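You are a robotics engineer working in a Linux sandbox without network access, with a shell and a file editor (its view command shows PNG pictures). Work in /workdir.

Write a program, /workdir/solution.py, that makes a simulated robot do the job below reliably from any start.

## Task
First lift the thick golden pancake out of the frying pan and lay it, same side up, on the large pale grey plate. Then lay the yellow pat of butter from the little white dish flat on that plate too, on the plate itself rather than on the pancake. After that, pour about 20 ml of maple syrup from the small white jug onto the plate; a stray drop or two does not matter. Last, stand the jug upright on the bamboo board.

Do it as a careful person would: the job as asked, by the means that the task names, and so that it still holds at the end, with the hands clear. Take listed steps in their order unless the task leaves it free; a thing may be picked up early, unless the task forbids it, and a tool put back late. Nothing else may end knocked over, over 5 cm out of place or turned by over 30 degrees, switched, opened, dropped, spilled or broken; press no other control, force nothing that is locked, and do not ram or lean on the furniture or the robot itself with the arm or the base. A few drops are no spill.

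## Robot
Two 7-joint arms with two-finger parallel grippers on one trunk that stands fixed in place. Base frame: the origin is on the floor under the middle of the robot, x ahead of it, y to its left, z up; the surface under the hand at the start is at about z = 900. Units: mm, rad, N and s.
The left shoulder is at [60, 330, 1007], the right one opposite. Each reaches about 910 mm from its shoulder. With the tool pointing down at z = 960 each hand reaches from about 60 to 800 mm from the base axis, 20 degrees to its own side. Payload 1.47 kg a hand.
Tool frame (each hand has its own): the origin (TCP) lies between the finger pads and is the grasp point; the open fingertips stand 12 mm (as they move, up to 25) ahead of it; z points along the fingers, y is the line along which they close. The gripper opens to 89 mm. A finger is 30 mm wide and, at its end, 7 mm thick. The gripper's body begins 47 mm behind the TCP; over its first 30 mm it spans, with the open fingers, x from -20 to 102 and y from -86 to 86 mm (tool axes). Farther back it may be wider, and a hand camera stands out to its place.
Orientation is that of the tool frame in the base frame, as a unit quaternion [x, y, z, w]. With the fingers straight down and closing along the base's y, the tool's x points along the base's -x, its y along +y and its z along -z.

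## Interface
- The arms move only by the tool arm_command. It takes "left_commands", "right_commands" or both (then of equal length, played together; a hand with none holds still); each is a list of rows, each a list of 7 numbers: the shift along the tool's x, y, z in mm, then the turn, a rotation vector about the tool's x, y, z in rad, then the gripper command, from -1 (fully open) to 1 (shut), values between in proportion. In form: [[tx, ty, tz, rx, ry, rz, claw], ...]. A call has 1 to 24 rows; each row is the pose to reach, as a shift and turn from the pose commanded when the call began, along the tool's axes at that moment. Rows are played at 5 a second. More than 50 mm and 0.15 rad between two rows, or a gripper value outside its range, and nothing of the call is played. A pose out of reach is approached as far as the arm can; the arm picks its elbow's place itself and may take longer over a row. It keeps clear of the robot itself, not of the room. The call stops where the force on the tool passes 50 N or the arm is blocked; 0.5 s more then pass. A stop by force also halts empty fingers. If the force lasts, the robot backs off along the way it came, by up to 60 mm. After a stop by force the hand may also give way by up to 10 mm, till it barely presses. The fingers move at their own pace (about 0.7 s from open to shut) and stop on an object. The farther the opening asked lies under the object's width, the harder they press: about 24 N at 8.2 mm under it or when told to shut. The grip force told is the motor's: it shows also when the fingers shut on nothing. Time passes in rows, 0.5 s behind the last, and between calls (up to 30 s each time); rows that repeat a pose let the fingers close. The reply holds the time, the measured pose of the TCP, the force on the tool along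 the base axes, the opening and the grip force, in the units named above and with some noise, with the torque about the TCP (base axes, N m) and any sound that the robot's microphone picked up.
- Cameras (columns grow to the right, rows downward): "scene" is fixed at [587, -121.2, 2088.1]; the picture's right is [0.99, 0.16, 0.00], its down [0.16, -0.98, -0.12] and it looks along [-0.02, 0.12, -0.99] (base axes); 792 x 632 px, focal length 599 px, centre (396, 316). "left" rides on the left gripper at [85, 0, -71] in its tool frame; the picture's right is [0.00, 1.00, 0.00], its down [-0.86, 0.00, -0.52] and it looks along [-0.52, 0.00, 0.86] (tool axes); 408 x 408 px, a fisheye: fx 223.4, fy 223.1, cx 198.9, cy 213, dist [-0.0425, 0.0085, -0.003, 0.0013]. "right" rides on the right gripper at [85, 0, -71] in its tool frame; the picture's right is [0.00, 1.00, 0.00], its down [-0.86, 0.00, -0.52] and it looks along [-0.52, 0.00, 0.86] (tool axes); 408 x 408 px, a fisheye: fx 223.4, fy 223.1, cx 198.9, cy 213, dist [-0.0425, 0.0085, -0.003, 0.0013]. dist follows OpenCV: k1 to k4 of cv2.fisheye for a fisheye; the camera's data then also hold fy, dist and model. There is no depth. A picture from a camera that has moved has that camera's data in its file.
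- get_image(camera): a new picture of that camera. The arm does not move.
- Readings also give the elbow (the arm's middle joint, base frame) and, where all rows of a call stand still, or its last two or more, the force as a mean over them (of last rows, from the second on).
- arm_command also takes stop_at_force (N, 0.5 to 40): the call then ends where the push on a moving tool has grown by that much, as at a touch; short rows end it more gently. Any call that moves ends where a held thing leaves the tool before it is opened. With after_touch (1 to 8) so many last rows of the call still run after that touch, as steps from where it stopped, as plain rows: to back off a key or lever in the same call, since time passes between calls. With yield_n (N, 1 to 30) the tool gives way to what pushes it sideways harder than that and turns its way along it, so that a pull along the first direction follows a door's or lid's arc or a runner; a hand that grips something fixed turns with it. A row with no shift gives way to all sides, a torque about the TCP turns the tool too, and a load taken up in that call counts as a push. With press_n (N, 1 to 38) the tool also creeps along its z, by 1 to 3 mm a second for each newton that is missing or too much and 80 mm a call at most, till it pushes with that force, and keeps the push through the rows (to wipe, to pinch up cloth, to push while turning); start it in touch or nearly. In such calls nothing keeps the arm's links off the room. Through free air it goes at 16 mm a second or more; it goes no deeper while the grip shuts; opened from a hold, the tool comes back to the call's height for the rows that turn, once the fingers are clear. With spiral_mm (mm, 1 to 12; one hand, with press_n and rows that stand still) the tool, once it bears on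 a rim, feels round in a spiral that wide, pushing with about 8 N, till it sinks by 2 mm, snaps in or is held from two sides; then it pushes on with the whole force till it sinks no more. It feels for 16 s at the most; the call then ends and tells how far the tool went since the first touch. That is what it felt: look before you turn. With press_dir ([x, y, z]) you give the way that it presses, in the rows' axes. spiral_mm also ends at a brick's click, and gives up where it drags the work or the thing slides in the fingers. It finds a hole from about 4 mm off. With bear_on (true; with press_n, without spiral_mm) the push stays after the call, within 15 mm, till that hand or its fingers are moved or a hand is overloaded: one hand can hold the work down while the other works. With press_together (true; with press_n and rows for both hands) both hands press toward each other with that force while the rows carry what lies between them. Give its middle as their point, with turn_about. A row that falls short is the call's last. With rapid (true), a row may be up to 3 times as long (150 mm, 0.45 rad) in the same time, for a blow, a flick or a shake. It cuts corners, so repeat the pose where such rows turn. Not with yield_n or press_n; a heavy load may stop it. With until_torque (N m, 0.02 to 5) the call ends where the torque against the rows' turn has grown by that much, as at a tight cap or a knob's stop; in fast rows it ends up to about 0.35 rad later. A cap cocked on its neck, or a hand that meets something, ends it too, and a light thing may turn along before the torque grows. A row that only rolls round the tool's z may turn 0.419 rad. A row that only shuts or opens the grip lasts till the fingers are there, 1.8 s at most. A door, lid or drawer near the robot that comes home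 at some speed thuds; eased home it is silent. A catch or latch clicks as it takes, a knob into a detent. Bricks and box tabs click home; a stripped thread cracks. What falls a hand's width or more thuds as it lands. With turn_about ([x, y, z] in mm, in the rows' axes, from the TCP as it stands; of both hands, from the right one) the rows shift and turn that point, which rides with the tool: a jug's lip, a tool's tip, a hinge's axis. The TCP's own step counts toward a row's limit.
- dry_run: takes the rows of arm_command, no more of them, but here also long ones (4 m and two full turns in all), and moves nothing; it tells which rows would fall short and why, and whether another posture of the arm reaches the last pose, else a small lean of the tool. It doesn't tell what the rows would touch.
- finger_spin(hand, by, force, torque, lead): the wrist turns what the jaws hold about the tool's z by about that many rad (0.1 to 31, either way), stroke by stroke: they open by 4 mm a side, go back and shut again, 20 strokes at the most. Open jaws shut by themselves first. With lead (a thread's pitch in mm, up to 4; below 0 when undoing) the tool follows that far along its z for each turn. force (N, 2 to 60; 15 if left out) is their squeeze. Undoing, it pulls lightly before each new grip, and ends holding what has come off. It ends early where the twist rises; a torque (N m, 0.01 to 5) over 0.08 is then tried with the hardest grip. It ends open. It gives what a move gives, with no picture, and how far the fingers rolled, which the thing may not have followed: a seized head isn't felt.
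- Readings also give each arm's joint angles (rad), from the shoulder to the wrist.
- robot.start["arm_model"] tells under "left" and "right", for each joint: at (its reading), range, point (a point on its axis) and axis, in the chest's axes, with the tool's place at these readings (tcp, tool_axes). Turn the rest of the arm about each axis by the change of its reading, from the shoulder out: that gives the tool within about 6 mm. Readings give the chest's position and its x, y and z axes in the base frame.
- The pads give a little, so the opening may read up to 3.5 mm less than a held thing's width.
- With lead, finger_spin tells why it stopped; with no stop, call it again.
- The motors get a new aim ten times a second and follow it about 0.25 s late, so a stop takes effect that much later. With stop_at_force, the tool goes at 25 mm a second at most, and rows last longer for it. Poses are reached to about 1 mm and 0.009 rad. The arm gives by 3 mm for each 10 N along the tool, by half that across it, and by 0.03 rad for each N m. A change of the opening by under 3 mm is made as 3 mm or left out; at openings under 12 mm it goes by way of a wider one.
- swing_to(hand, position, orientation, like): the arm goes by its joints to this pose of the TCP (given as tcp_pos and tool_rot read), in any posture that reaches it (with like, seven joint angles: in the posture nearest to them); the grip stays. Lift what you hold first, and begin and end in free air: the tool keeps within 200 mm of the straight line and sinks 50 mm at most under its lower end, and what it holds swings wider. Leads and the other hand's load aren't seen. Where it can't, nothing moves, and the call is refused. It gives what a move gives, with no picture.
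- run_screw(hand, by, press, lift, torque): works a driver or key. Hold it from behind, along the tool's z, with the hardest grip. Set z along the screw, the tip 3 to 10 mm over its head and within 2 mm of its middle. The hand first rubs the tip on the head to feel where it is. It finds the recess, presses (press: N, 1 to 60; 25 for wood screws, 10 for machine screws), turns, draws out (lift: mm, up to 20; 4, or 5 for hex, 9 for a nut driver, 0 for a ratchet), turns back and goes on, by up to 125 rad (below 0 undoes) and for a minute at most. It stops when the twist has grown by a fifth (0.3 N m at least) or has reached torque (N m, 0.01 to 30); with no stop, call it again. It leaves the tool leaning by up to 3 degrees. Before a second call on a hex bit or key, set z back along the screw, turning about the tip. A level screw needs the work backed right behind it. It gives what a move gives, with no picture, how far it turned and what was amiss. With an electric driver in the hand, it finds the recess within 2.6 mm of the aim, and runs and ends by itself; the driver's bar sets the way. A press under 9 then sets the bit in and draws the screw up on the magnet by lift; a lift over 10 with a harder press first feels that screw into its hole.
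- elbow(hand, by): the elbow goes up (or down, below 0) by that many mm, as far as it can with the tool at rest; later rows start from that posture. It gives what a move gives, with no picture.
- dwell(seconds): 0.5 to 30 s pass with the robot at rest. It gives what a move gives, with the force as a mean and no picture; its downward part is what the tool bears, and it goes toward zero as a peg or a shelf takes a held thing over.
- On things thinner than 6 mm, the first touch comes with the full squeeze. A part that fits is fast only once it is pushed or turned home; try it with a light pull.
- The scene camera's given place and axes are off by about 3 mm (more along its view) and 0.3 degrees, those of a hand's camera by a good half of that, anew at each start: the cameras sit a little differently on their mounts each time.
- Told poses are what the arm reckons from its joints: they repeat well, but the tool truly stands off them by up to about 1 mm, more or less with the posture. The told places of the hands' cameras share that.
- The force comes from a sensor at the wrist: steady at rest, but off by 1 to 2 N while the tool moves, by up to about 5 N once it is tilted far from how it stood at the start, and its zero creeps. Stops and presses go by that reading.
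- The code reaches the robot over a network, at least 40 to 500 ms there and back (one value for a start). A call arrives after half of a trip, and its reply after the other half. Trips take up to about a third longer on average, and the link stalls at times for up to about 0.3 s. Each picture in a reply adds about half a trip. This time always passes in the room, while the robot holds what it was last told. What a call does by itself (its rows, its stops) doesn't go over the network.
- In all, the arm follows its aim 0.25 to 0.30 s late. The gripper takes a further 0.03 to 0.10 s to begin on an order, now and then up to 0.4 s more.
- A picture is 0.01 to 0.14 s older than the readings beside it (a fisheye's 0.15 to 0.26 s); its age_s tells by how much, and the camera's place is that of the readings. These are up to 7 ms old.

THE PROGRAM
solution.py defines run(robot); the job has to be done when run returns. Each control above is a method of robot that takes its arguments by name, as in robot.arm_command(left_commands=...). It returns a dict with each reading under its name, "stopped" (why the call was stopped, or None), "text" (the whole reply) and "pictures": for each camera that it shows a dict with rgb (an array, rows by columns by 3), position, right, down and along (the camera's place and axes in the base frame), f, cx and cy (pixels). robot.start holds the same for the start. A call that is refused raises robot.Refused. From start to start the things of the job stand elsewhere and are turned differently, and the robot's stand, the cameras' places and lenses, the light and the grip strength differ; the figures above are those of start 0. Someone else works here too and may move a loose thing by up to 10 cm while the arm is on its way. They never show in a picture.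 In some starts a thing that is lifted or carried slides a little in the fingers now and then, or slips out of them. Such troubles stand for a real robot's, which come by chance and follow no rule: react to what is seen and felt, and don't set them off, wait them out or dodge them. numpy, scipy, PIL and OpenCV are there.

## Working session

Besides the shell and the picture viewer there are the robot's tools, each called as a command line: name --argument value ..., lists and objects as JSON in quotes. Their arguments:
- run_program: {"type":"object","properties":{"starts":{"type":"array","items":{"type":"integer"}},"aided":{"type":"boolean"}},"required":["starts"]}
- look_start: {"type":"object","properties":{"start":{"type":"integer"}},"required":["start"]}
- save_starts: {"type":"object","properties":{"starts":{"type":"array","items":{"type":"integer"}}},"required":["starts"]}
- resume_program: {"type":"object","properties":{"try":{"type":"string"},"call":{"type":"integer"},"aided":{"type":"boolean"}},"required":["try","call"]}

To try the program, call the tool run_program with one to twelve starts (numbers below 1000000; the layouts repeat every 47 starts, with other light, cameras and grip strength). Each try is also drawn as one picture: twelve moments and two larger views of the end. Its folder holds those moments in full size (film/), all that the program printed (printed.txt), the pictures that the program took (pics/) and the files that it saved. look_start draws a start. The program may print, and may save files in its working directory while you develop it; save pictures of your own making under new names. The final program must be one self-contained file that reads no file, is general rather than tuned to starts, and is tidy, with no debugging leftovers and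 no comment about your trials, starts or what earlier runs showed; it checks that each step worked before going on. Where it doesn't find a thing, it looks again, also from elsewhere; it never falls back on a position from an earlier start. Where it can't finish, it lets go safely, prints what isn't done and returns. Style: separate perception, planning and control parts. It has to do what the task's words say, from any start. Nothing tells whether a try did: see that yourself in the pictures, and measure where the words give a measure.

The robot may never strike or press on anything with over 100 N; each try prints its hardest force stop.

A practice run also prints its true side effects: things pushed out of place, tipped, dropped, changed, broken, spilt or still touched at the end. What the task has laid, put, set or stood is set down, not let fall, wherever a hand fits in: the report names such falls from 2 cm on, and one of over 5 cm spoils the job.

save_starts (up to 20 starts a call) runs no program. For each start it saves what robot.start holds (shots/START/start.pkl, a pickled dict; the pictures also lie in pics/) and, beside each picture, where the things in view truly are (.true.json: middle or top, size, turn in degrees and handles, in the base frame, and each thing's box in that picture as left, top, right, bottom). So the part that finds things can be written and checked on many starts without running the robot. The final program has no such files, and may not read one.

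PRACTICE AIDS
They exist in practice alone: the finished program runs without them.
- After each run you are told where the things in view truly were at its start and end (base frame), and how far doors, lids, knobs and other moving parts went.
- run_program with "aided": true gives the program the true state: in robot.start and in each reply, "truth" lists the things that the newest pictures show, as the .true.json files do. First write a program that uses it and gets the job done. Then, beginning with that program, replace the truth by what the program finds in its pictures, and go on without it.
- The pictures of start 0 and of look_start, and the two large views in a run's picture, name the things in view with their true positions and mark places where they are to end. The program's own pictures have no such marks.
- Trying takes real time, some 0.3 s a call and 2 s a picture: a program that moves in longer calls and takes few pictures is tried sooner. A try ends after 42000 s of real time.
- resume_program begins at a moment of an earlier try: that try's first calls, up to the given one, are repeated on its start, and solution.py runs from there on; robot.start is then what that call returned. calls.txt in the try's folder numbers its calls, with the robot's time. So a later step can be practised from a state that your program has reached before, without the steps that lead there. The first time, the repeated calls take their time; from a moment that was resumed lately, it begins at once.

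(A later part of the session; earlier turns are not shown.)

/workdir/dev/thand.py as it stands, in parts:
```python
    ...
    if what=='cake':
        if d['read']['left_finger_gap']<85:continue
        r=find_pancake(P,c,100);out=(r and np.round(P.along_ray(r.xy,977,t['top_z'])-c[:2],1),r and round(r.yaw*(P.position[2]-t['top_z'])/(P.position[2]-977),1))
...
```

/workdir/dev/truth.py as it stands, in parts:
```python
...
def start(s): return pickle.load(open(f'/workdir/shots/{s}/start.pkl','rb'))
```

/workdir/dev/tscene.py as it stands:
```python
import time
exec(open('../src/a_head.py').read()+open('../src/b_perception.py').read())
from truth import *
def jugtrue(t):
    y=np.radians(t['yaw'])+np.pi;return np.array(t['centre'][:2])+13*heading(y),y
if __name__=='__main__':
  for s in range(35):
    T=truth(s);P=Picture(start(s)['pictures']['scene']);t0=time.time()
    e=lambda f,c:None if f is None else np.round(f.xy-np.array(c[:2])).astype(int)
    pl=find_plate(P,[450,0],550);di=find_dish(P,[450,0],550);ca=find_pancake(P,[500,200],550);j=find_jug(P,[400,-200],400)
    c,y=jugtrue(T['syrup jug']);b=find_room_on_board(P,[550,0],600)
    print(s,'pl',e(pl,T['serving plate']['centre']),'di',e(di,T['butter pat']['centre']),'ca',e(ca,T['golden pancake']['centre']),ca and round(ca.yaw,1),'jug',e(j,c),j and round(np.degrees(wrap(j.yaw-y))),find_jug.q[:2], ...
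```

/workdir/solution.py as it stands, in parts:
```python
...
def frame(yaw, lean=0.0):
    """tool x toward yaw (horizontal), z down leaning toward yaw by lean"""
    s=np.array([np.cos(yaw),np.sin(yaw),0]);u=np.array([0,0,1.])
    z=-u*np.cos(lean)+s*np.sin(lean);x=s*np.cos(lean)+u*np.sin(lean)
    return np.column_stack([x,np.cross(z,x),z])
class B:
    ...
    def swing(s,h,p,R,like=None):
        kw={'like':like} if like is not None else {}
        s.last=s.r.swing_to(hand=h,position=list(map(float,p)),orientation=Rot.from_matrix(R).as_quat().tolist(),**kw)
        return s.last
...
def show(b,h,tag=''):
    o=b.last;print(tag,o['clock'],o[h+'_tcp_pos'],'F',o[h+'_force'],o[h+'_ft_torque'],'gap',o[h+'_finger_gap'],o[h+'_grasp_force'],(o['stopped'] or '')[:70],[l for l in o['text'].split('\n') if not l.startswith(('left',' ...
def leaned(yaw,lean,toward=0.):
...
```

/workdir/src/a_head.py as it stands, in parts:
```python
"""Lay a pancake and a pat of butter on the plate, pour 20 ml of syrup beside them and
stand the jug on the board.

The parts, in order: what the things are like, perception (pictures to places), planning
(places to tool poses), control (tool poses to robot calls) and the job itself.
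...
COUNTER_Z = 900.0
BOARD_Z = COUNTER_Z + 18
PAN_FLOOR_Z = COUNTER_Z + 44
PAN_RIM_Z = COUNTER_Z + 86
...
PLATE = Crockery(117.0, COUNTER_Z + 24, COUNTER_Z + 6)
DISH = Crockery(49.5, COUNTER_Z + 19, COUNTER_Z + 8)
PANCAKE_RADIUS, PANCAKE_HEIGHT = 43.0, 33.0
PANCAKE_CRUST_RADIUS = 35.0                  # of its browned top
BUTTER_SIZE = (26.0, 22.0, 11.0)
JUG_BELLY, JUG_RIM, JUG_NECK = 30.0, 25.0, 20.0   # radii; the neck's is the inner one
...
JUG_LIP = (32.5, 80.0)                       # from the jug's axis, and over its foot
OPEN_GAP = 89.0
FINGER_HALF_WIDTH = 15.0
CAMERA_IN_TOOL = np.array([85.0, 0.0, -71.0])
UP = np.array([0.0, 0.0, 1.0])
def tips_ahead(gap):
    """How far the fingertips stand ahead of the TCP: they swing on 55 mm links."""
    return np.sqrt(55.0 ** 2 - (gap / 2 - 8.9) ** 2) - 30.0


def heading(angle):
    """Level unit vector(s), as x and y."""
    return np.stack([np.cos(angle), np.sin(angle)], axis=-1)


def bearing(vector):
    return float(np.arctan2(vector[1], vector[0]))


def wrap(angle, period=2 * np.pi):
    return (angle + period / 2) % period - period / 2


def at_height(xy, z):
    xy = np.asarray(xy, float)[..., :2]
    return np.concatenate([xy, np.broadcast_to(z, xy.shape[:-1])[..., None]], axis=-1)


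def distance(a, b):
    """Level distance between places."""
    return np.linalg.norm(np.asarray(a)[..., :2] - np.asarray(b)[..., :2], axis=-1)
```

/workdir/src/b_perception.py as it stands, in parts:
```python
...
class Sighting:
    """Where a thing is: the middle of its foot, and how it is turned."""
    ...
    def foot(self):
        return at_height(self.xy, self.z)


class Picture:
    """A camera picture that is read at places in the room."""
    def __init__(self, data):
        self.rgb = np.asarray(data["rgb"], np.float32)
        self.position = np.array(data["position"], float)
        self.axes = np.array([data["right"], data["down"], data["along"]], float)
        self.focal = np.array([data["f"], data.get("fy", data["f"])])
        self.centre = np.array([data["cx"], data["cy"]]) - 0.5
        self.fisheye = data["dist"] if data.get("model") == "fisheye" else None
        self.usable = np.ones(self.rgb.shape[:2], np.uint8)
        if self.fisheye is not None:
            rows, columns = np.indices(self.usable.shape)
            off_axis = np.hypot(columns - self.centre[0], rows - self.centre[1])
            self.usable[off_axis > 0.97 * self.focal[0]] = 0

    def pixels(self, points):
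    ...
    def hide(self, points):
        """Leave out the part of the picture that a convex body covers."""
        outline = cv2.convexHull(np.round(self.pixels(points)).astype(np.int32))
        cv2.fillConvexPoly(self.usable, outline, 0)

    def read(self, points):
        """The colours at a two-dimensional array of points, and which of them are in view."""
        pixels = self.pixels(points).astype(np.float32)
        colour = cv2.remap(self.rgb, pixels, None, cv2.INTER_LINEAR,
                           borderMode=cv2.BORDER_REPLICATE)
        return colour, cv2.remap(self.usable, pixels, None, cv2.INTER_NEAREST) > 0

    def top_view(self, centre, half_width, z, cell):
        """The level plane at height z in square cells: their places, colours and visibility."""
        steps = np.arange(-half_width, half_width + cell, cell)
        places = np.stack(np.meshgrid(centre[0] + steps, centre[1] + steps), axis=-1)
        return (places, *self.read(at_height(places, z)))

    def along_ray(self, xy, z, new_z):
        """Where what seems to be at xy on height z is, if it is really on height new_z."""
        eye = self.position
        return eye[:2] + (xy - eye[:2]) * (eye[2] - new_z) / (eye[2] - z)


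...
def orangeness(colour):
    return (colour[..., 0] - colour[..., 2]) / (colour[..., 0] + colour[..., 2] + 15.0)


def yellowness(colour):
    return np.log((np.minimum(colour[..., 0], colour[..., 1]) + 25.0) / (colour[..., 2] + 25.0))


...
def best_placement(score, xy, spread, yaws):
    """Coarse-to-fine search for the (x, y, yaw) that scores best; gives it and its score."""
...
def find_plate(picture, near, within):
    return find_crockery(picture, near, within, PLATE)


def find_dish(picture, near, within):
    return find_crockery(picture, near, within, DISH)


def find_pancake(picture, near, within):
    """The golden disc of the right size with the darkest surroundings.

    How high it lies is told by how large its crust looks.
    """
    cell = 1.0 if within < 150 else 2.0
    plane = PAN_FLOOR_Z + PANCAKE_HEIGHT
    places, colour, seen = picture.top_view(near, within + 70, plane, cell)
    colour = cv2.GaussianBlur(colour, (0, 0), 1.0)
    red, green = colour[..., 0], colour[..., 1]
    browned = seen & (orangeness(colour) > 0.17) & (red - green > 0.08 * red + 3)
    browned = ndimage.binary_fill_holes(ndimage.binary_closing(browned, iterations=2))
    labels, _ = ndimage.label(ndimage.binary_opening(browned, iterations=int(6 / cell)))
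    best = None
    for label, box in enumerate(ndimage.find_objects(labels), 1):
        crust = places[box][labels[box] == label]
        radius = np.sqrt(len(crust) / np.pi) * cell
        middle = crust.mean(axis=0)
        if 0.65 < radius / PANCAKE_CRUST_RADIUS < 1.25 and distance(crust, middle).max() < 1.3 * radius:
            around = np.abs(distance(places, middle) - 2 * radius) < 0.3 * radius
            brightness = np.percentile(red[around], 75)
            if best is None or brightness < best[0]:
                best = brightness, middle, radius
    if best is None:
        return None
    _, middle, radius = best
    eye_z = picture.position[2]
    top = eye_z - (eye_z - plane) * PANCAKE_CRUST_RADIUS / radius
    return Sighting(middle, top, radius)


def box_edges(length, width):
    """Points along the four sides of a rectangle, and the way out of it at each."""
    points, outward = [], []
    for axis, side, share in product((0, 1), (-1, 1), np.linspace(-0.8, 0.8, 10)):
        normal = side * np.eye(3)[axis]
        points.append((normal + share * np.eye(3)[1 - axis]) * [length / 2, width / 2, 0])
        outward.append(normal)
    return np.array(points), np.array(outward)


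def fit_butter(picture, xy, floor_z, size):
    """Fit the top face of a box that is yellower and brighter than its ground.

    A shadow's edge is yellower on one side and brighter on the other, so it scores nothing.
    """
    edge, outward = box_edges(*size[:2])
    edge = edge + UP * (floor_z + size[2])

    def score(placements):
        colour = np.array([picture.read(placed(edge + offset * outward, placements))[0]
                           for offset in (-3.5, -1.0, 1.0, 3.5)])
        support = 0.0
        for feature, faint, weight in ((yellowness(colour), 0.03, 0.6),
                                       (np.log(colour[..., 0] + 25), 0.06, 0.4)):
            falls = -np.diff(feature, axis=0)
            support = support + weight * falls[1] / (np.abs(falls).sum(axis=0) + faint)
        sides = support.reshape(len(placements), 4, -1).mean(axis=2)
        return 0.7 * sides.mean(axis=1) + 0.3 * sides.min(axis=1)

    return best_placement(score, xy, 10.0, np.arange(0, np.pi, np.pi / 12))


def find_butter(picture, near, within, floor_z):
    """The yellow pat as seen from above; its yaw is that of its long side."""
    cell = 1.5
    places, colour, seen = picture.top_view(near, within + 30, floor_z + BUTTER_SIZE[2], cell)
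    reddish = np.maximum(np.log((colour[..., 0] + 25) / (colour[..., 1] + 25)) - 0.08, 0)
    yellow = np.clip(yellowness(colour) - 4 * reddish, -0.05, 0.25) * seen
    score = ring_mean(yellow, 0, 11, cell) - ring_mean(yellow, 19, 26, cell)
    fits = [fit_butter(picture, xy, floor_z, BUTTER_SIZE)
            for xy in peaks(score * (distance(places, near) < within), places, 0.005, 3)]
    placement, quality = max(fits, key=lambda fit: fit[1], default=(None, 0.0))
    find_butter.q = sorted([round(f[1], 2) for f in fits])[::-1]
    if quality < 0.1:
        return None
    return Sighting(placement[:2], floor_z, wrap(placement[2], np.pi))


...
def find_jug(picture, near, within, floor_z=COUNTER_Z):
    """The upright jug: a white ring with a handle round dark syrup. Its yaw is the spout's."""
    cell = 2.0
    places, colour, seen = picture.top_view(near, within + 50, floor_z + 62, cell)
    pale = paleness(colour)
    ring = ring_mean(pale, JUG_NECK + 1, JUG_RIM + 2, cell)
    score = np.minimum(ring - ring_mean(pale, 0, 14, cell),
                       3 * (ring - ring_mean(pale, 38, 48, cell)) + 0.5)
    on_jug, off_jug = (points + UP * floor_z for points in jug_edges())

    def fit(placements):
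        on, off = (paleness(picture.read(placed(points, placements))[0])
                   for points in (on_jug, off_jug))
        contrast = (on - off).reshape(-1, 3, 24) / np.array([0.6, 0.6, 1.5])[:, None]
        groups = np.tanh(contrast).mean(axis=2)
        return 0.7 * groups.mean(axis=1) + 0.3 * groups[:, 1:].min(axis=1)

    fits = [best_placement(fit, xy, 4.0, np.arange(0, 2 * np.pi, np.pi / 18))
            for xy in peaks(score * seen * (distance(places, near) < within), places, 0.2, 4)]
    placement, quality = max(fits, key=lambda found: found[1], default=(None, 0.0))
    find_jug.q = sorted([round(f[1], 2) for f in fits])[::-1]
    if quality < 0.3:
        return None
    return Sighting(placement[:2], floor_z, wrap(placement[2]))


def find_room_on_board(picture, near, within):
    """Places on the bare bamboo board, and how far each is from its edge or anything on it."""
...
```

```bash
cd /workdir/src; python - <<'EOF'
s=open('b_perception.py').read()
a=s.index('def find_pancake');b=s.index('def box_edges')
s=s[:a]+'''def find_pancake(picture, near, within):
    """The browned disc of the right size with the darkest surroundings.

    How large it looks tells whether it lies up in the pan or down on the plate or the counter.
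    """
    cell, plane = 1.5, PAN_FLOOR_Z + PANCAKE_HEIGHT
    places, colour, seen = picture.top_view(near, within + 90, plane, cell)
    colour = cv2.GaussianBlur(colour, (0, 0), 0.8)
    red, green = colour[..., 0], colour[..., 1]
    browned = seen & (orangeness(colour) > 0.17) & (red - green > 0.08 * red + 3)
    browned = ndimage.binary_fill_holes(ndimage.binary_closing(browned, iterations=2))
    labels, _ = ndimage.label(ndimage.binary_opening(browned, iterations=4))
    discs = []
    for label, box in enumerate(ndimage.find_objects(labels), 1):
        crust = places[box][labels[box] == label]
        middle, radius = crust.mean(axis=0), np.sqrt(len(crust) / np.pi) * cell
        if (0.65 < radius / PANCAKE_CRUST_RADIUS < 1.3 and distance(middle, near) < within
                and distance(crust, middle).max() < 1.3 * radius):
            around = seen & (np.abs(distance(places, middle) - 1.9 * radius) < 0.3 * radius)
            discs.append((np.percentile(green[around], 75), label, middle, radius))
    if not discs:
        return None
    ground, label, middle, radius = min(discs, key=lambda disc: disc[0])
    sides = seen & ((yellowness(colour) > 0.14) | (green > 1.4 * ground + 20))
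    body = (labels == label) | (sides & (distance(places, middle) < 1.5 * radius))
    body = ndimage.binary_opening(ndimage.binary_fill_holes(body), iterations=6)
    drop = (picture.position[2] - plane) * (PANCAKE_CRUST_RADIUS / radius - 1)
    floor = PAN_FLOOR_Z if drop < 24 or picture.fisheye is None else PLATE.floor_z
    xy = picture.along_ray(places[body].mean(axis=0), plane, floor + 0.6 * PANCAKE_HEIGHT)
    return Sighting(xy, floor)


'''+s[b:]
s=s.replace("best_placement(score, xy, 10.0,","best_placement(score, xy, 14.0,")
s=s.replace("if quality < 0.1:","if quality < 0.2:").replace("if quality < 0.3:\n        return None\n    return Sighting(placement[:2], floor_z, wrap(placement[2]))","if quality < 0.43:\n        return None\n    return Sighting(placement[:2], floor_z, wrap(placement[2]))")
s+='''def puddle_area(picture, spot):
    """The area of the amber puddle at a spot on the plate, in square mm.

    Where its edge is hidden, it is taken to run on between the parts that show.
    """
    cell, z = 1.0, PLATE.floor_z + 2
    places, colour, seen = picture.top_view(spot, 100, z, cell)
    tint = orangeness(cv2.GaussianBlur(colour, (0, 0), 1.0))
    if not (seen & (distance(places, spot) < 10)).any():
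        return None
    bare = min(np.percentile(tint[seen], 15), 0.08)
    amber = ndimage.binary_closing(seen & (tint > bare + 0.14), iterations=2)
    labels, _ = ndimage.label(ndimage.binary_opening(ndimage.binary_fill_holes(amber), iterations=3))
    at_spot = labels[(distance(places, spot) < 18) & (labels > 0)]
    if at_spot.size == 0:
        return 0.0
    puddle = labels == np.bincount(at_spot).argmax()
    offsets = places[puddle] - places[puddle].mean(axis=0)
    radii, angles = np.hypot(*offsets.T), np.arctan2(offsets[:, 1], offsets[:, 0])
    borders_hidden = ndimage.binary_dilation(~seen, iterations=3)[puddle]
    count = 36
    sectors = np.floor(angles / (2 * np.pi) * count).astype(int) % count
    outermost = np.ravel(ndimage.maximum_position(radii, sectors, np.arange(count)))
    shown = np.flatnonzero(~borders_hidden[outermost])
    if len(shown) in (0, count):
        return float(puddle.sum() * cell ** 2)
    edge = radii[outermost]
    full = np.maximum(edge, np.interp(np.arange(count), shown, edge[shown], period=count))
    return float(puddle.sum() * cell ** 2 + np.pi * np.mean(full ** 2 - edge ** 2))


'''
s=s.replace("""            self.usable[off_axis > 0.97 * self.focal[0]] = 0
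""","""            behind_palm = rows > self.centre[1] + 0.56 * self.focal[1]
            self.usable[(off_axis > 0.97 * self.focal[0]) | behind_palm] = 0
""")
open('b_perception.py','w').write(s)
s=open('a_head.py').read()
s=s.replace("PANCAKE_CRUST_RADIUS = 35.0","PANCAKE_CRUST_RADIUS = 37.5")
s+='''def cylinder(foot, radius, height):
    """Points round the top and the bottom of an upright cylinder."""
    ring = foot[:2] + radius * heading(np.linspace(0, 2 * np.pi, 24, endpoint=False))
    return np.concatenate([at_height(ring, foot[2]), at_height(ring, foot[2] + height)])


'''
open('a_head.py','w').write(s)
EOF
cat > c_planning.py <<'EOF'
# ======================================================================================
# Planning
# ======================================================================================

LOOK_DOWN_LEAN = 0.5       # the hand camera then looks straight down
BUTTER_LEAN = 0.7          # only the pads' corners touch the butter, so it does not stick
JUG_LEAN = np.radians(25)  # the palm clears the jug, and the camera sees past the spout
BUTTER_OPEN_GAP, BUTTER_GRIP_GAP = 38.0, BUTTER_SIZE[1] - 1
PANCAKE_GRIP_GAPS = (61.0, 55.0)
PANCAKE_GRIP_FORCE = 3.0   # enough to carry it, well short of a dent

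SYRUP_ML = 20.0
SYRUP_ML_PER_RAD = 116.0   # what a jug of this shape gives as it tips past its first drop
PUDDLE_AREA_PER_ML = 400.0
FIRST_TILT, TILT_STEP, LAST_TILT = np.radians([36.0, 3.0, 88.0])


@dataclass(frozen=True)
class Pose:
    """A tool pose with the fingers closing along a level line.

    The camera's side faces the yaw, and the fingers lean that way from straight down.
    The yaw is not wrapped: it also tells which way round the wrist has turned.
    """
    position: np.ndarray
    yaw: float
    lean: float

    @classmethod
    def bringing(cls, tool_point, place, yaw, lean):
        """The pose that brings a point of the tool to a place."""
        return cls(place - cls(place, yaw, lean).axes @ tool_point, yaw, lean)

    @property
    def axes(self):
        ahead = at_height(heading(self.yaw), 0.0)
        x = ahead * np.cos(self.lean) + UP * np.sin(self.lean)
        z = ahead * np.sin(self.lean) - UP * np.cos(self.lean)
        return np.column_stack([x, np.cross(z, x), z])

    def to_room(self, tool_points):
        return self.position + tool_points @ self.axes.T

    def to_tool(self, points):
        return (points - self.position) @ self.axes

    def raised(self, by):
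        return replace(self, position=self.position + UP * by)

    def no_lower_than(self, z):
        return self.raised(max(0.0, z - self.position[2]))

    def steps_to(self, goal, shift, turn):
        """Even steps to another pose, none longer than the given shift and turn."""
        travel, yaw, lean = goal.position - self.position, goal.yaw - self.yaw, goal.lean - self.lean
        count = int(np.ceil(max(np.linalg.norm(travel) / shift, np.hypot(yaw, lean) / turn, 1)))
        return [Pose(self.position + share * travel, self.yaw + share * yaw, self.lean + share * lean)
                for share in np.arange(1, count + 1) / count]


@dataclass(frozen=True)
class Load:
    """A held thing: how it stood and was gripped, and the cylinder that it fits in."""
    thing: Sighting
    grip: Pose
    radius: float
    height: float

    @property
    def hull(self):
        return self.grip.to_tool(cylinder(self.thing.foot, self.radius, self.height))

    def standing_at(self, xy, z, yaw):
        """The tool pose at which the thing stands, as upright as it was, at a place."""
        return Pose.bringing(self.grip.to_tool(self.thing.foot), at_height(xy, z), yaw, self.grip.lean)


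def finger_hulls(gap):
    """The corners of each finger with its links, in the tool frame."""
    tip = tips_ahead(gap) + 1
    section = [(-1, tip), (10, tip), (-1, -45), (45, -45)]
    return [np.array([(x, side * (gap / 2 + y), z) for x in (-17, 17) for y, z in section])
            for side in (-1, 1)]


def low_corner(gap):
    """The lowest point of the leaning fingers, midway between them, in the tool frame."""
    return np.array([-FINGER_HALF_WIDTH, 0.0, tips_ahead(gap)])


def view_from_above(xy, z, yaw, lean=LOOK_DOWN_LEAN):
    """The tool pose that puts the hand camera at a place."""
    return Pose.bringing(CAMERA_IN_TOOL, at_height(xy, z), yaw, lean)


def rest_pose(shoulder):
    """High up and out to the arm's own side: clear of the work and of the scene camera's view."""
    return Pose(at_height(shoulder + [240, 170 * np.sign(shoulder[1])], COUNTER_Z + 300), 0.0, 0.0)


def search_poses(shoulder):
    """High views that together cover what an arm can reach."""
    inward = -np.sign(shoulder[1])
    return [view_from_above(shoulder + reach * heading(inward * turn), COUNTER_Z + 370, inward * turn)
            for reach, turn in ((380, 0.0), (680, 0.0), (680, 0.5), (450, 0.8))]


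def pancake_grips(pancake, shoulder):
    """Grips with the open fingertips on the floor beside the pancake, the most upright first."""
    yaw = bearing(pancake.xy - shoulder) - 0.15
    for lean in np.arange(0.1, 0.75, 0.04):
        pads = np.array([0.0, 0.0, tips_ahead(OPEN_GAP) - 10])
        grip = Pose.bringing(pads, pancake.foot, yaw, lean)
        yield grip.raised(pancake.z - grip.to_room(low_corner(OPEN_GAP))[2])


def butter_grip(butter, shoulder):
    """Across the pat's width, with the pads' corners at its middle and just off the floor."""
    outward = bearing(butter.xy - shoulder)
    yaw = outward + wrap(butter.yaw - outward, np.pi)
    return Pose.bringing(low_corner(BUTTER_GRIP_GAP), butter.foot + 2.5 * UP, yaw, BUTTER_LEAN)


def jug_grip(jug, shoulder):
    """By the belly, from the handle's side, as nearly along the spout as the wrist turns."""
    outward = bearing(jug.xy - shoulder)
    yaw = outward + np.clip(wrap(jug.yaw - outward), -2.95, 2.95)
    tips = UP * tips_ahead(2 * JUG_BELLY)
    return Pose.bringing(tips, jug.foot + 20 * UP, yaw, JUG_LEAN)


def pancake_spot(plate):
    """Off the plate's middle, away from both arms, to leave room for butter and syrup."""
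    return plate.xy + 42 * heading(0.5)


def butter_spot(plate, pancake):
    """On the plate's flat floor, beside the pancake; and the yaw that keeps the fingers off it."""
    xy = plate.xy + 60 * heading(bearing(pancake.xy - plate.xy) + np.radians([110, 140, 180]))
    clear = distance(xy, pancake.xy)
    xy = xy[np.argmax(np.minimum(clear, 80))]
    return xy, bearing(pancake.xy - xy)


def syrup_spot(plate, pancake, butter):
    """The place on the plate's flat floor with the most room for a puddle."""
    xy = plate.xy + 42 * heading(np.linspace(0, 2 * np.pi, 72))
    room = np.minimum(distance(xy, pancake.xy) - PANCAKE_RADIUS, distance(xy, butter.xy) - 35)
    return xy[np.argmax(room)]


def jug_spot(places, room, near):
    """A roomy place on the board, close to another place."""
    best = np.argmax(5 * np.minimum(room, 80) - distance(places, near))
    return places[best] if room[best] > JUG_BELLY + 20 else None


def pour_pose(load, spot, yaw, tilt):
    """The jug tilted with its lip over a spot, as low as jug and hand stay over the pancake."""
    jug = load.thing
    lip = load.grip.to_tool(jug.foot + at_height(heading(jug.yaw) * JUG_LIP[0], JUG_LIP[1]))
    pose = Pose.bringing(lip, at_height(spot, 0.0), yaw, load.grip.lean - tilt)
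    camera_housing = [102.0, 0.0, -47.0]
    lowest = pose.to_room(np.vstack([load.hull, camera_housing]))[:, 2].min()
    return pose.raised(PLATE.floor_z + PANCAKE_HEIGHT + 6 - lowest)


class SyrupMeter:
    """Reckons what has been poured, and how far to tilt next.

    The tilt past the first drop is the finer measure. The puddle tells where that first drop
    fell, and corrects the count if the jug turns in the fingers.
    """

    def __init__(self):
        self.poured = 0.0
        self.tilt = FIRST_TILT - TILT_STEP

    @property
    def enough(self):
        return self.poured > SYRUP_ML - 1

    @property
    def next_tilt(self):
        return self.tilt + min(TILT_STEP, (SYRUP_ML - self.poured) / SYRUP_ML_PER_RAD)

    def update(self, tilt, area):
        by_area = area / PUDDLE_AREA_PER_ML
        by_tilt = self.poured + (tilt - self.tilt) * SYRUP_ML_PER_RAD if self.poured else by_area
        self.poured = float(np.clip(by_tilt, 0.85 * by_area, 1.2 * by_area))
        self.tilt = tilt


EOF
cat > d_control.py <<'EOF'
# ======================================================================================
# Control
# ======================================================================================

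# The longest shift and turn of one row.
BRISK, STEADY, GENTLE, CREEP = (42.0, 0.13), (22.0, 0.08), (10.0, 0.06), (3.0, 0.03)
MAX_ROWS = 24
TRAVEL_Z = COUNTER_Z + 130   # an empty hand's TCP passes over everything at this height


class Setback(Exception):
    """A step did not go as planned; it may be tried again."""


class Arm:
    """One arm with its gripper and camera."""

    def __init__(self, robot, side):
        self.robot, self.side = robot, side
        self.reply = robot.start
        self.shoulder = np.array(robot.start["arm_model"][side]["point"][0][:2])
        self.gap = OPEN_GAP
        self.yaw = 0.0
        self.load = None

    def reading(self, name):
        return np.array(self.reply[f"{self.side}_{name}"])

    @property
    def axes(self):
        return Rotation.from_quat(self.reading("tool_rot")).as_matrix()

    @property
    def pose(self):
        axes = self.axes
        yaw = self.yaw + wrap(np.arctan2(axes[0, 1], -axes[1, 1]) - self.yaw)
        return Pose(self.reading("tcp_pos"), yaw, np.arctan2(axes[2, 0], -axes[2, 2]))

    def picture(self):
        """A new picture from the hand camera, without the fingers and what they hold."""
        picture = Picture(self.robot.get_image(camera=self.side)["pictures"][self.side])
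        for hull in finger_hulls(self.reading("finger_gap")) + ([self.load.hull] if self.load else []):
            picture.hide(self.pose.to_room(hull))
        return picture

    def rows(self, poses):
        position, axes = self.reading("tcp_pos"), self.axes
        return [[*(pose.position - position) @ axes,
                 *Rotation.from_matrix(axes.T @ pose.axes).as_rotvec(), self.claw(self.gap)]
                for pose in poses]

    @staticmethod
    def claw(gap):
        return 1 - 2 * gap / OPEN_GAP

    def commands(self, rows):
        return {f"{self.side}_commands": np.array(rows, float).tolist()}

    def play(self, rows, touch=None):
        """Play rows; tells whether they ended at a touch."""
        guard = {"stop_at_force": touch} if touch else {}
        self.reply = self.robot.arm_command(**self.commands(rows), **guard)
        stopped = self.reply["stopped"]
        if stopped and "left the tool" in stopped:
            self.load = None
        if stopped and not (touch and "as much as was asked" in stopped):
            raise Setback(stopped)
        return bool(stopped)

    def reaches(self, *poses):
        return "short" not in self.robot.dry_run(**self.commands(self.rows(poses)))["text"]

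    def move(self, *waypoints, pace=BRISK, touch=None):
        """Go through waypoints; with touch (N), stop at that force and tell whether it came."""
        path = [self.pose]
        for waypoint in waypoints:
            path += path[-1].steps_to(waypoint, *pace)
        for first in range(1, len(path), MAX_ROWS):
            poses = path[first:first + MAX_ROWS]
            self.yaw = poses[len(poses) // 2].yaw
            if self.play(self.rows(poses), touch):
                return True
            miss = self.rows(poses[-1:])[0]
            if np.linalg.norm(miss[:3]) > 8 or np.linalg.norm(miss[3:6]) > 0.05:
                raise Setback(f"the {self.side} arm fell short of its pose")
        return False

    def travel(self, goal):
        """Take the empty hand to a pose, over the top of everything unless it is close by."""
        here = self.pose
        if distance(here.position, goal.position) < 40 and abs(here.yaw - goal.yaw) < 0.5:
            self.move(goal, pace=STEADY)
        else:
            self.move(here.no_lower_than(TRAVEL_Z), goal.no_lower_than(TRAVEL_Z), goal)

    def set_gap(self, gap):
        self.gap = gap
        self.play([[0, 0, 0, 0, 0, 0, self.claw(gap)]])

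    def sweep_gap(self, gap):
        """Change the opening while the hand makes up for the fingertips' swing."""
        gaps = np.linspace(self.gap, gap, 1 + max(1, int(abs(gap - self.gap) / 5)))[1:]
        rows = [[0, 0, tips_ahead(self.gap) - tips_ahead(step), 0, 0, 0, self.claw(step)]
                for step in gaps]
        self.gap = gap
        self.play(rows + rows[-1:])

    def rest(self):
        """Rise, then swing to the rest pose with the elbow up."""
        goal = rest_pose(self.shoulder)
        if np.allclose(self.pose.position, goal.position, atol=5) and np.allclose(self.axes, goal.axes, atol=0.05):
            return
        if self.pose.position[2] < TRAVEL_Z + 70:
            self.move(self.pose.no_lower_than(TRAVEL_Z + 80))
        self.reply = self.robot.swing_to(
            hand=self.side, position=goal.position.tolist(),
            orientation=Rotation.from_matrix(goal.axes).as_quat().tolist(),
            like=[0, 0, 0, 1.4, 0, 1.4, 0])
        self.yaw = goal.yaw


EOF
cat > e_job.py <<'EOF'
# ======================================================================================
# The job
# ======================================================================================

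ATTEMPTS = 5
NEARBY = 130.0   # how far from its last known place a thing is looked for


class Job:
    """The left hand serves the pancake and the butter, the right hand works the jug."""

    def __init__(self, robot):
        self.robot = robot
        self.left, self.right = Arm(robot, "left"), Arm(robot, "right")
        self.plate = self.pancake = self.butter = self.jug = self.board_spot = None
        self.meter = SyrupMeter()

    # ---- looking -------------------------------------------------------------------------

    def scene_picture(self):
        return Picture(self.robot.get_image(camera="scene")["pictures"]["scene"])

    def rough_places(self, arm, find, last=None):
        """Where a thing may be: where it was, then by the scene camera, then by the hand's."""
        if last:
            yield last
        self.left.rest()
        self.right.rest()
        middle = arm.shoulder * [1, 0.6] + [400, 0]
        if thing := find(self.scene_picture(), middle, 520):
            yield thing
        for pose in search_poses(arm.shoulder):
            arm.travel(pose)
            picture = arm.picture()
            if thing := find(picture, picture.position[:2], 250):
                yield thing

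    def watch(self, arm, find, thing, approach):
        """Follow a thing with the hand camera until two looks running agree on its place."""
        for look in range(8):
            approach(thing, look)
            seen = find(arm.picture(), thing.xy, NEARBY)
            if seen is None or (look and distance(seen.xy, thing.xy) < 4):
                return seen
            thing = seen
        return None

    def locate(self, name, arm, find, view_of, last=None):
        """Find a thing and confirm it from close above."""
        for rough in self.rough_places(arm, find, last):
            if thing := self.watch(arm, find, rough, lambda *seen: arm.travel(view_of(*seen))):
                return thing
        raise Setback(f"the {name} is not to be seen")

    def follow_plate(self, arm, approach):
        """Bring a load over the plate, wherever that is by now; what lies on it went along."""
        plate = self.watch(arm, find_plate, self.plate, approach)
        if plate is None and (rough := find_plate(self.scene_picture(), self.plate.xy, 2 * NEARBY)):
            plate = self.watch(arm, find_plate, rough, approach)
        if plate is None:
            raise Setback("the plate is not to be seen")
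        self.pancake, self.butter = (
            replace(thing, xy=thing.xy + plate.xy - self.plate.xy) if self.on_plate(thing) else thing
            for thing in (self.pancake, self.butter))
        self.plate = plate

    def on_plate(self, thing):
        return thing is not None and distance(thing.xy, self.plate.xy) < 72

    def inspect_plate(self):
        """Look at the plate from above with the left hand; gives that picture."""
        arm = self.left

        def view_of(plate, look):
            return view_from_above(plate.xy, plate.z + 240, bearing(plate.xy - arm.shoulder))

        self.plate = self.locate("plate", arm, find_plate, view_of, self.plate)
        return arm.picture()

    # ---- the pancake ---------------------------------------------------------------------

    def serve_pancake(self):
        self.inspect_plate()
        self.locate_pancake()
        if not self.on_plate(self.pancake):
            self.pick_pancake()
            self.lay_pancake()
            self.pancake = find_pancake(self.inspect_plate(), self.plate.xy, NEARBY)
        if not self.on_plate(self.pancake):
            raise Setback("the pancake does not lie on the plate")

    def locate_pancake(self):
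        arm = self.left

        def view_of(pancake, look):
            yaw = bearing(pancake.xy - arm.shoulder)
            reach = min(distance(pancake.xy, arm.shoulder), 820)
            return view_from_above(arm.shoulder + reach * heading(yaw), pancake.z + 195, yaw)

        self.pancake = self.locate("pancake", arm, find_pancake, view_of, self.pancake)

    def pick_pancake(self):
        arm, pancake = self.left, self.pancake
        beyond = replace(pancake, xy=pancake.xy + 5 * heading(bearing(pancake.xy - arm.shoulder)))
        for grip, trial in zip(pancake_grips(pancake, arm.shoulder), pancake_grips(beyond, arm.shoulder)):
            if arm.reaches(trial.raised(45), trial):
                break
        else:
            raise Setback("the pancake is out of reach")
        arm.move(grip.raised(45), pace=STEADY)
        touched = arm.move(grip.raised(-12), pace=CREEP, touch=3.0)
        height = arm.pose.position[2] - grip.position[2]
        if not touched or height > 25:
            raise Setback("the fingers did not find the floor beside the pancake")
        arm.move(grip.raised(height + 1.5))
        for gap in PANCAKE_GRIP_GAPS:
            if arm.reading("grasp_force") < PANCAKE_GRIP_FORCE:
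                arm.sweep_gap(gap)
        if arm.reading("grasp_force") < 1.0:
            raise Setback("the fingers missed the pancake")
        arm.load = Load(replace(pancake, z=pancake.z + height), arm.pose, PANCAKE_RADIUS, PANCAKE_HEIGHT)

    def lay_pancake(self):
        arm, load = self.left, self.left.load
        lifted = load.grip.raised(max(PAN_RIM_Z + 20 - load.thing.z, 0) if load.thing.z > PLATE.rim_z else 45)

        def laid_on(plate):
            return load.standing_at(pancake_spot(plate), plate.z, 0.2)

        def approach(plate, look):
            arm.move(laid_on(plate).raised(40 if look == 0 else 32), pace=STEADY)

        hover = laid_on(self.plate).raised(40)
        way = at_height(hover.position - lifted.position, 0.0)
        way *= min(1.0, 200 / np.linalg.norm(way))
        arm.move(load.grip.raised(5), load.grip.raised(15), load.grip.raised(35),
                 replace(lifted, position=lifted.position + 0.1 * way),
                 replace(lifted, position=lifted.position + way), hover)
        self.follow_plate(arm, approach)
        self.set_down(arm, laid_on(self.plate))
        self.pancake = None

    # ---- the butter ----------------------------------------------------------------------

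    def serve_butter(self):
        self.locate_butter()
        if not self.on_plate(self.butter):
            self.pick_butter()
            self.lay_butter()
            picture = self.inspect_plate()
            self.butter = find_butter(picture, self.plate.xy, PLATE.radius, self.plate.z)
            self.pancake = find_pancake(picture, self.plate.xy, PLATE.radius) or self.pancake
        if not self.on_plate(self.butter):
            raise Setback("the butter does not lie on the plate")

    def locate_butter(self):
        arm = self.left

        def find(picture, near, within):
            dish = find_dish(picture, near, within)
            if dish and within > NEARBY:
                return dish
            for ground, radius in ((dish, DISH.radius), (self.plate, PLATE.radius)):
                if ground and (butter := find_butter(picture, ground.xy, radius, ground.z)):
                    return butter
            return find_butter(picture, near, within, COUNTER_Z)

        def view_of(butter, look):
            return butter_grip(butter, arm.shoulder).raised(80 if look == 0 else 40)

        arm.set_gap(OPEN_GAP)
        self.butter = self.locate("butter", arm, find, view_of, self.butter)

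    def pick_butter(self):
        arm = self.left
        grip = butter_grip(self.butter, arm.shoulder)
        arm.set_gap(BUTTER_OPEN_GAP)
        arm.move(grip.raised(20), pace=GENTLE)
        if arm.move(grip, pace=CREEP, touch=3.0):
            raise Setback("the fingers met something on their way to the butter")
        arm.set_gap(BUTTER_GRIP_GAP)
        arm.load = Load(self.butter, arm.pose, BUTTER_SIZE[0] * 0.7, BUTTER_SIZE[2])
        arm.move(grip.raised(30), pace=GENTLE)

    def lay_butter(self):
        arm, load = self.left, self.left.load
        offset = self.pancake.xy - self.plate.xy

        def laid_on(plate):
            xy, yaw = butter_spot(plate, replace(self.pancake, xy=plate.xy + offset))
            return load.standing_at(xy, plate.z + 0.5, yaw)

        self.follow_plate(arm, lambda plate, look: arm.move(laid_on(plate).raised(42), pace=STEADY))
        self.set_down(arm, laid_on(self.plate), BUTTER_OPEN_GAP)

    # ---- the jug -------------------------------------------------------------------------

    def find_board_spot(self, picture, near, within):
        board = find_room_on_board(picture, near, within)
        xy = board and jug_spot(*board, self.board_spot.xy if self.board_spot else self.plate.xy)
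        return None if xy is None else Sighting(xy, BOARD_Z)

    def hold_jug(self):
        arm = self.right
        if arm.load:
            return
        self.left.rest()
        self.board_spot = next(self.rough_places(arm, self.find_board_spot), None)
        if self.board_spot is None:
            raise Setback("no room on the board is to be seen")

        def view_of(jug, look):
            return view_from_above(jug.xy, jug.z + (260 if look == 0 else 225),
                                   jug_grip(jug, arm.shoulder).yaw, JUG_LEAN)

        self.jug = self.locate("jug", arm, find_jug, view_of, self.jug)
        grip = jug_grip(self.jug, arm.shoulder)
        arm.set_gap(2 * JUG_BELLY + 16)
        arm.move(grip.raised(75), pace=STEADY)
        if arm.move(grip, pace=GENTLE, touch=4.0) and arm.pose.position[2] > grip.position[2] + 4:
            raise Setback("the hand met something on its way down to the jug")
        arm.set_gap(0.0)
        if abs(arm.reading("finger_gap") - 2 * JUG_BELLY) > 4:
            raise Setback("the fingers missed the jug's belly")
        pose = arm.pose
        centred = pose.to_room(pose.to_tool(self.jug.foot) * [1, 0, 1])
        arm.load = Load(replace(self.jug, xy=centred[:2]), pose, JUG_BELLY, JUG_LIP[1])
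        self.meter.tilt = FIRST_TILT - TILT_STEP
        arm.move(pose.raised(55), pace=GENTLE)

    def carry_jug_before(self, thing, yaw, height):
        """Hold the jug where the camera sees a thing ahead of it."""
        self.right.move(view_from_above(thing.xy - 95 * heading(yaw), thing.z + height, yaw, JUG_LEAN),
                        pace=STEADY)

    def pour_syrup(self):
        self.hold_jug()
        arm, load, meter = self.right, self.right.load, self.meter
        yaw = np.radians(-60)
        self.follow_plate(arm, lambda plate, look: self.carry_jug_before(plate, yaw, 200))
        spot = syrup_spot(self.plate, self.pancake, self.butter)
        upright = pour_pose(load, spot, yaw, 0.0)
        arm.move(upright, pace=STEADY)
        arm.move(*(pour_pose(load, spot, yaw, tilt) for tilt in np.linspace(0, meter.tilt, 9)[1:]), pace=STEADY)
        try:
            while not meter.enough:
                if meter.next_tilt > LAST_TILT:
                    raise Setback("no more syrup comes")
                arm.move(pour_pose(load, spot, yaw, meter.next_tilt), pace=CREEP)
                self.robot.dwell(seconds=3.0)
                picture = arm.picture()
                plate = find_plate(picture, self.plate.xy, NEARBY)
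                if plate and distance(plate.xy, self.plate.xy) > 20:
                    raise Setback("the plate has moved under the jug")
                picture.hide(cylinder(self.pancake.foot, PANCAKE_RADIUS + 7, PANCAKE_HEIGHT + 3))
                picture.hide(cylinder(self.butter.foot, BUTTER_SIZE[0], BUTTER_SIZE[2] + 3))
                area = puddle_area(picture, spot)
                if area is None:
                    raise Setback("the place of the puddle is not in view")
                meter.update(load.grip.lean - arm.pose.lean, area)
        finally:
            if arm.load:
                arm.move(*(pour_pose(load, spot, yaw, tilt) for tilt in np.linspace(meter.tilt, 0, 16)[1:]), pace=STEADY)
                self.robot.dwell(seconds=3.0)
        print(f"Poured about {meter.poured:.0f} ml of syrup.")

    def stand_jug(self):
        self.hold_jug()
        arm, load = self.right, self.right.load
        yaw = np.radians(-60)
        self.carry_jug_before(self.board_spot, yaw, 190)
        spot = self.find_board_spot(arm.picture(), self.board_spot.xy, 250)
        if spot is None:
            raise Setback("no room on the board is to be seen")
        self.board_spot = spot
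        standing = load.standing_at(spot.xy, spot.z, yaw)
        arm.move(standing.raised(35), pace=STEADY)
        self.set_down(arm, standing.raised(-6))
        arm.travel(view_from_above(spot.xy, spot.z + 240, yaw, JUG_LEAN))
        self.jug = find_jug(arm.picture(), spot.xy, NEARBY, BOARD_Z)
        if self.jug is None or distance(self.jug.xy, spot.xy) > 30:
            raise Setback("the jug does not stand on the board")

    # ---- letting go, and trying again ------------------------------------------------------

    def set_down(self, arm, pose, gap=OPEN_GAP):
        """Lower the load until it rests, let go of it and lift the fingers clear."""
        height = arm.load.height
        if arm.move(pose, pace=GENTLE, touch=4.0) and arm.pose.position[2] > pose.position[2] + 18:
            raise Setback("something is in the way of setting the load down")
        arm.load = None
        arm.set_gap(gap)
        arm.move(arm.pose.raised(height + 20), pace=GENTLE)

    def recover(self):
        for arm in (self.left, self.right):
            if arm.load is None:
                arm.set_gap(OPEN_GAP)
                arm.move(arm.pose.no_lower_than(TRAVEL_Z), pace=STEADY)

    def attempt(self, name, step):
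        for _ in range(ATTEMPTS):
            try:
                step()
                return True
            except (Setback, self.robot.Refused) as setback:
                print(f"Could not {name}: {setback}")
                self.recover()
        return False

    def run(self):
        steps = [("lay the pancake on the plate", self.serve_pancake),
                 ("lay the butter on the plate", self.serve_butter),
                 ("pour the syrup", self.pour_syrup),
                 ("stand the jug on the board", self.stand_jug)]
        while steps and self.attempt(*steps[0]):
            steps.pop(0)
        self.left.rest()
        self.right.rest()
        print("Not done: " + "; ".join(name for name, _ in steps) if steps else "All done.")


def run(robot):
    Job(robot).run()
EOF
cat > z_debug.py <<'EOF'


# ---- development log (not part of the final program)
import pickle as _pickle, time as _time, sys as _sys
_plain_run = run
class _Spy:
    def __init__(s, robot):
        s._r = robot; s.start = robot.start; s.Refused = robot.Refused; s.n = 0; s.last = robot.start
        s.log = open('log.txt', 'w', buffering=1); s.calls = 0
    def __getattr__(s, name):
        def call(**kw):
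            f = _sys._getframe(1); st = []
            while f:
                if f.f_code.co_name not in ('play', 'move', 'run', 'attempt', '<lambda>', '<module>', 'picture', 'watch', 'locate', 'w') and f.f_globals is globals(): st.append(f.f_code.co_name)
                f = f.f_back
            o = getattr(s._r, name)(**kw); s.calls += 1
            if name == 'get_image':
                c = kw['camera']; p = dict(o['pictures'][c]); p['truth'] = o.get('truth')
                p['read'] = {k: v for k, v in s.last.items() if k not in ('pictures', 'text', 'truth')}
                _pickle.dump(p, open(f'p{s.n:03d}_{c}_{st[0]}.pkl', 'wb'))
                t = o.get('truth') or []
                t = t.get('things', t) if isinstance(t, dict) else t
                T = ' '.join(f"{x['name'].split()[-1]}={','.join(str(int(v)) for v in x['centre'])}" + (f"/{x['tilt']}" if 'jug' in x['name'] else '') for x in t if x['name'] in ('golden pancake', 'butter pat', 'syrup jug', 'serving plate'))
                print(f"{s.calls} PIC {s.n} {c} {T}", file=s.log); s.n += 1
            elif name == 'dry_run':
                print(s.calls, 'dry', o['text'][:70].replace('\n', ' '), file=s.log)
            else:
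                s.last = o; h = kw.get('hand') or ('left' if 'left_commands' in kw else 'right')
                extra = [l for l in o['text'].split('\n') if l and not l.startswith(('left', 'right', 'chest', 'clock', 'stopped'))]
                print(s.calls, o['clock'], '<'.join(st[:2]), h[0], *np.round(o[h + '_tcp_pos']).astype(int), 'Fz', o[h + '_force'][2], 'gap', o[h + '_finger_gap'], o[h + '_grasp_force'], (o['stopped'] or '')[28:75], *[e[:80] for e in extra], file=s.log)
            return o
        return call
def run(robot):
    spy = _Spy(robot); G = globals()
    def logged(name):
        g = G[name]
        def w(*a, **k):
            t = _time.process_time(); r = g(*a, **k)
            print('   ', name, (f'{r.xy[0]:.1f} {r.xy[1]:.1f} {r.z:.0f} yaw {np.degrees(r.yaw):.0f}' if isinstance(r, Sighting) else r), getattr(w, 'q', ''), f'{_time.process_time() - t:.2f}s', file=spy.log)
            return r
        G[name] = w
    for n in ('find_plate', 'find_dish', 'find_pancake', 'find_butter', 'find_jug', 'puddle_area'): logged(n)
    u = SyrupMeter.update
    def update(m, tilt, area):
        u(m, tilt, area); print(f'    METER {np.degrees(tilt):.1f} {area:.0f} {m.poured:.1f}', file=spy.log)
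    SyrupMeter.update = update
    _plain_run(spy)
EOF
cat > ../build.sh <<'EOF'
cd /workdir/src; cat a_head.py b_perception.py c_planning.py d_control.py e_job.py > ../solution.py
[ "$1" = final ] || cat z_debug.py $1 >> ../solution.py
cd ..; python -c "import solution"
EOF
bash ../build.sh; cd ../dev; python - <<'EOF'
import re
s=open('thand.py').read()
s=re.sub(r"r=find_pancake\(P,c,100\);out=.*","r=find_pancake(P,c,100);out=(e(r,c),r and r.z,t['top_z']-33)",s)
open('thand.py','w').write(s)
EOF
python thand.py cake '00[35]*/p*pkl' '01[23]*/p*pkl'; grep -h -A3 dry_run ../runs/*/calls.txt | head -5; grep -rh "dry\|short" ../runs/*/printed.txt | head
```

```text
003_start0/p007_left_cake 61 253 [3.1 0.3] 944.0 944.0
003_start0/p008_left_cake 44 174 [-0.7 -1. ] 944.0 944.0
005_start0/p007_left_cake 0 249 [-7.2  5.4] 906.0 907.0
013_start11/p001_left_cake 29 199 [-1.7  0.3] 944.0 944.0
013_start11/p002_left_cake 40 162 [-3.9  0.6] 944.0 944.0
013_start11/p007_left_up 39 212 [-5.8  2.7] 906.0 907.0
013_start5/p001_left_cake 28 196 [-2.2 -0.6] 944.0 944.0
013_start7/p001_left_cake 28 196 [-0.1  1.6] 944.0 944.0
013_start7/p002_left_cake 60 150 [-2.2  2.2] 944.0 944.0
013_start7/p007_left_up 59 200 [-3.9  4.9] 906.0 907.0
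6 11.0 s dry_run
7 13.5 s arm_command
8 13.5 s get_image
9 14.9 s arm_command
left hand would fall short: row 1, 2, 3, 4, 5, 6, 7, 8, 9, 10, 11, 12 (row 1: the arm is stretched; short by 11.0 mm and 0.0 rad; no clear posture reaches the last pose from here)
```

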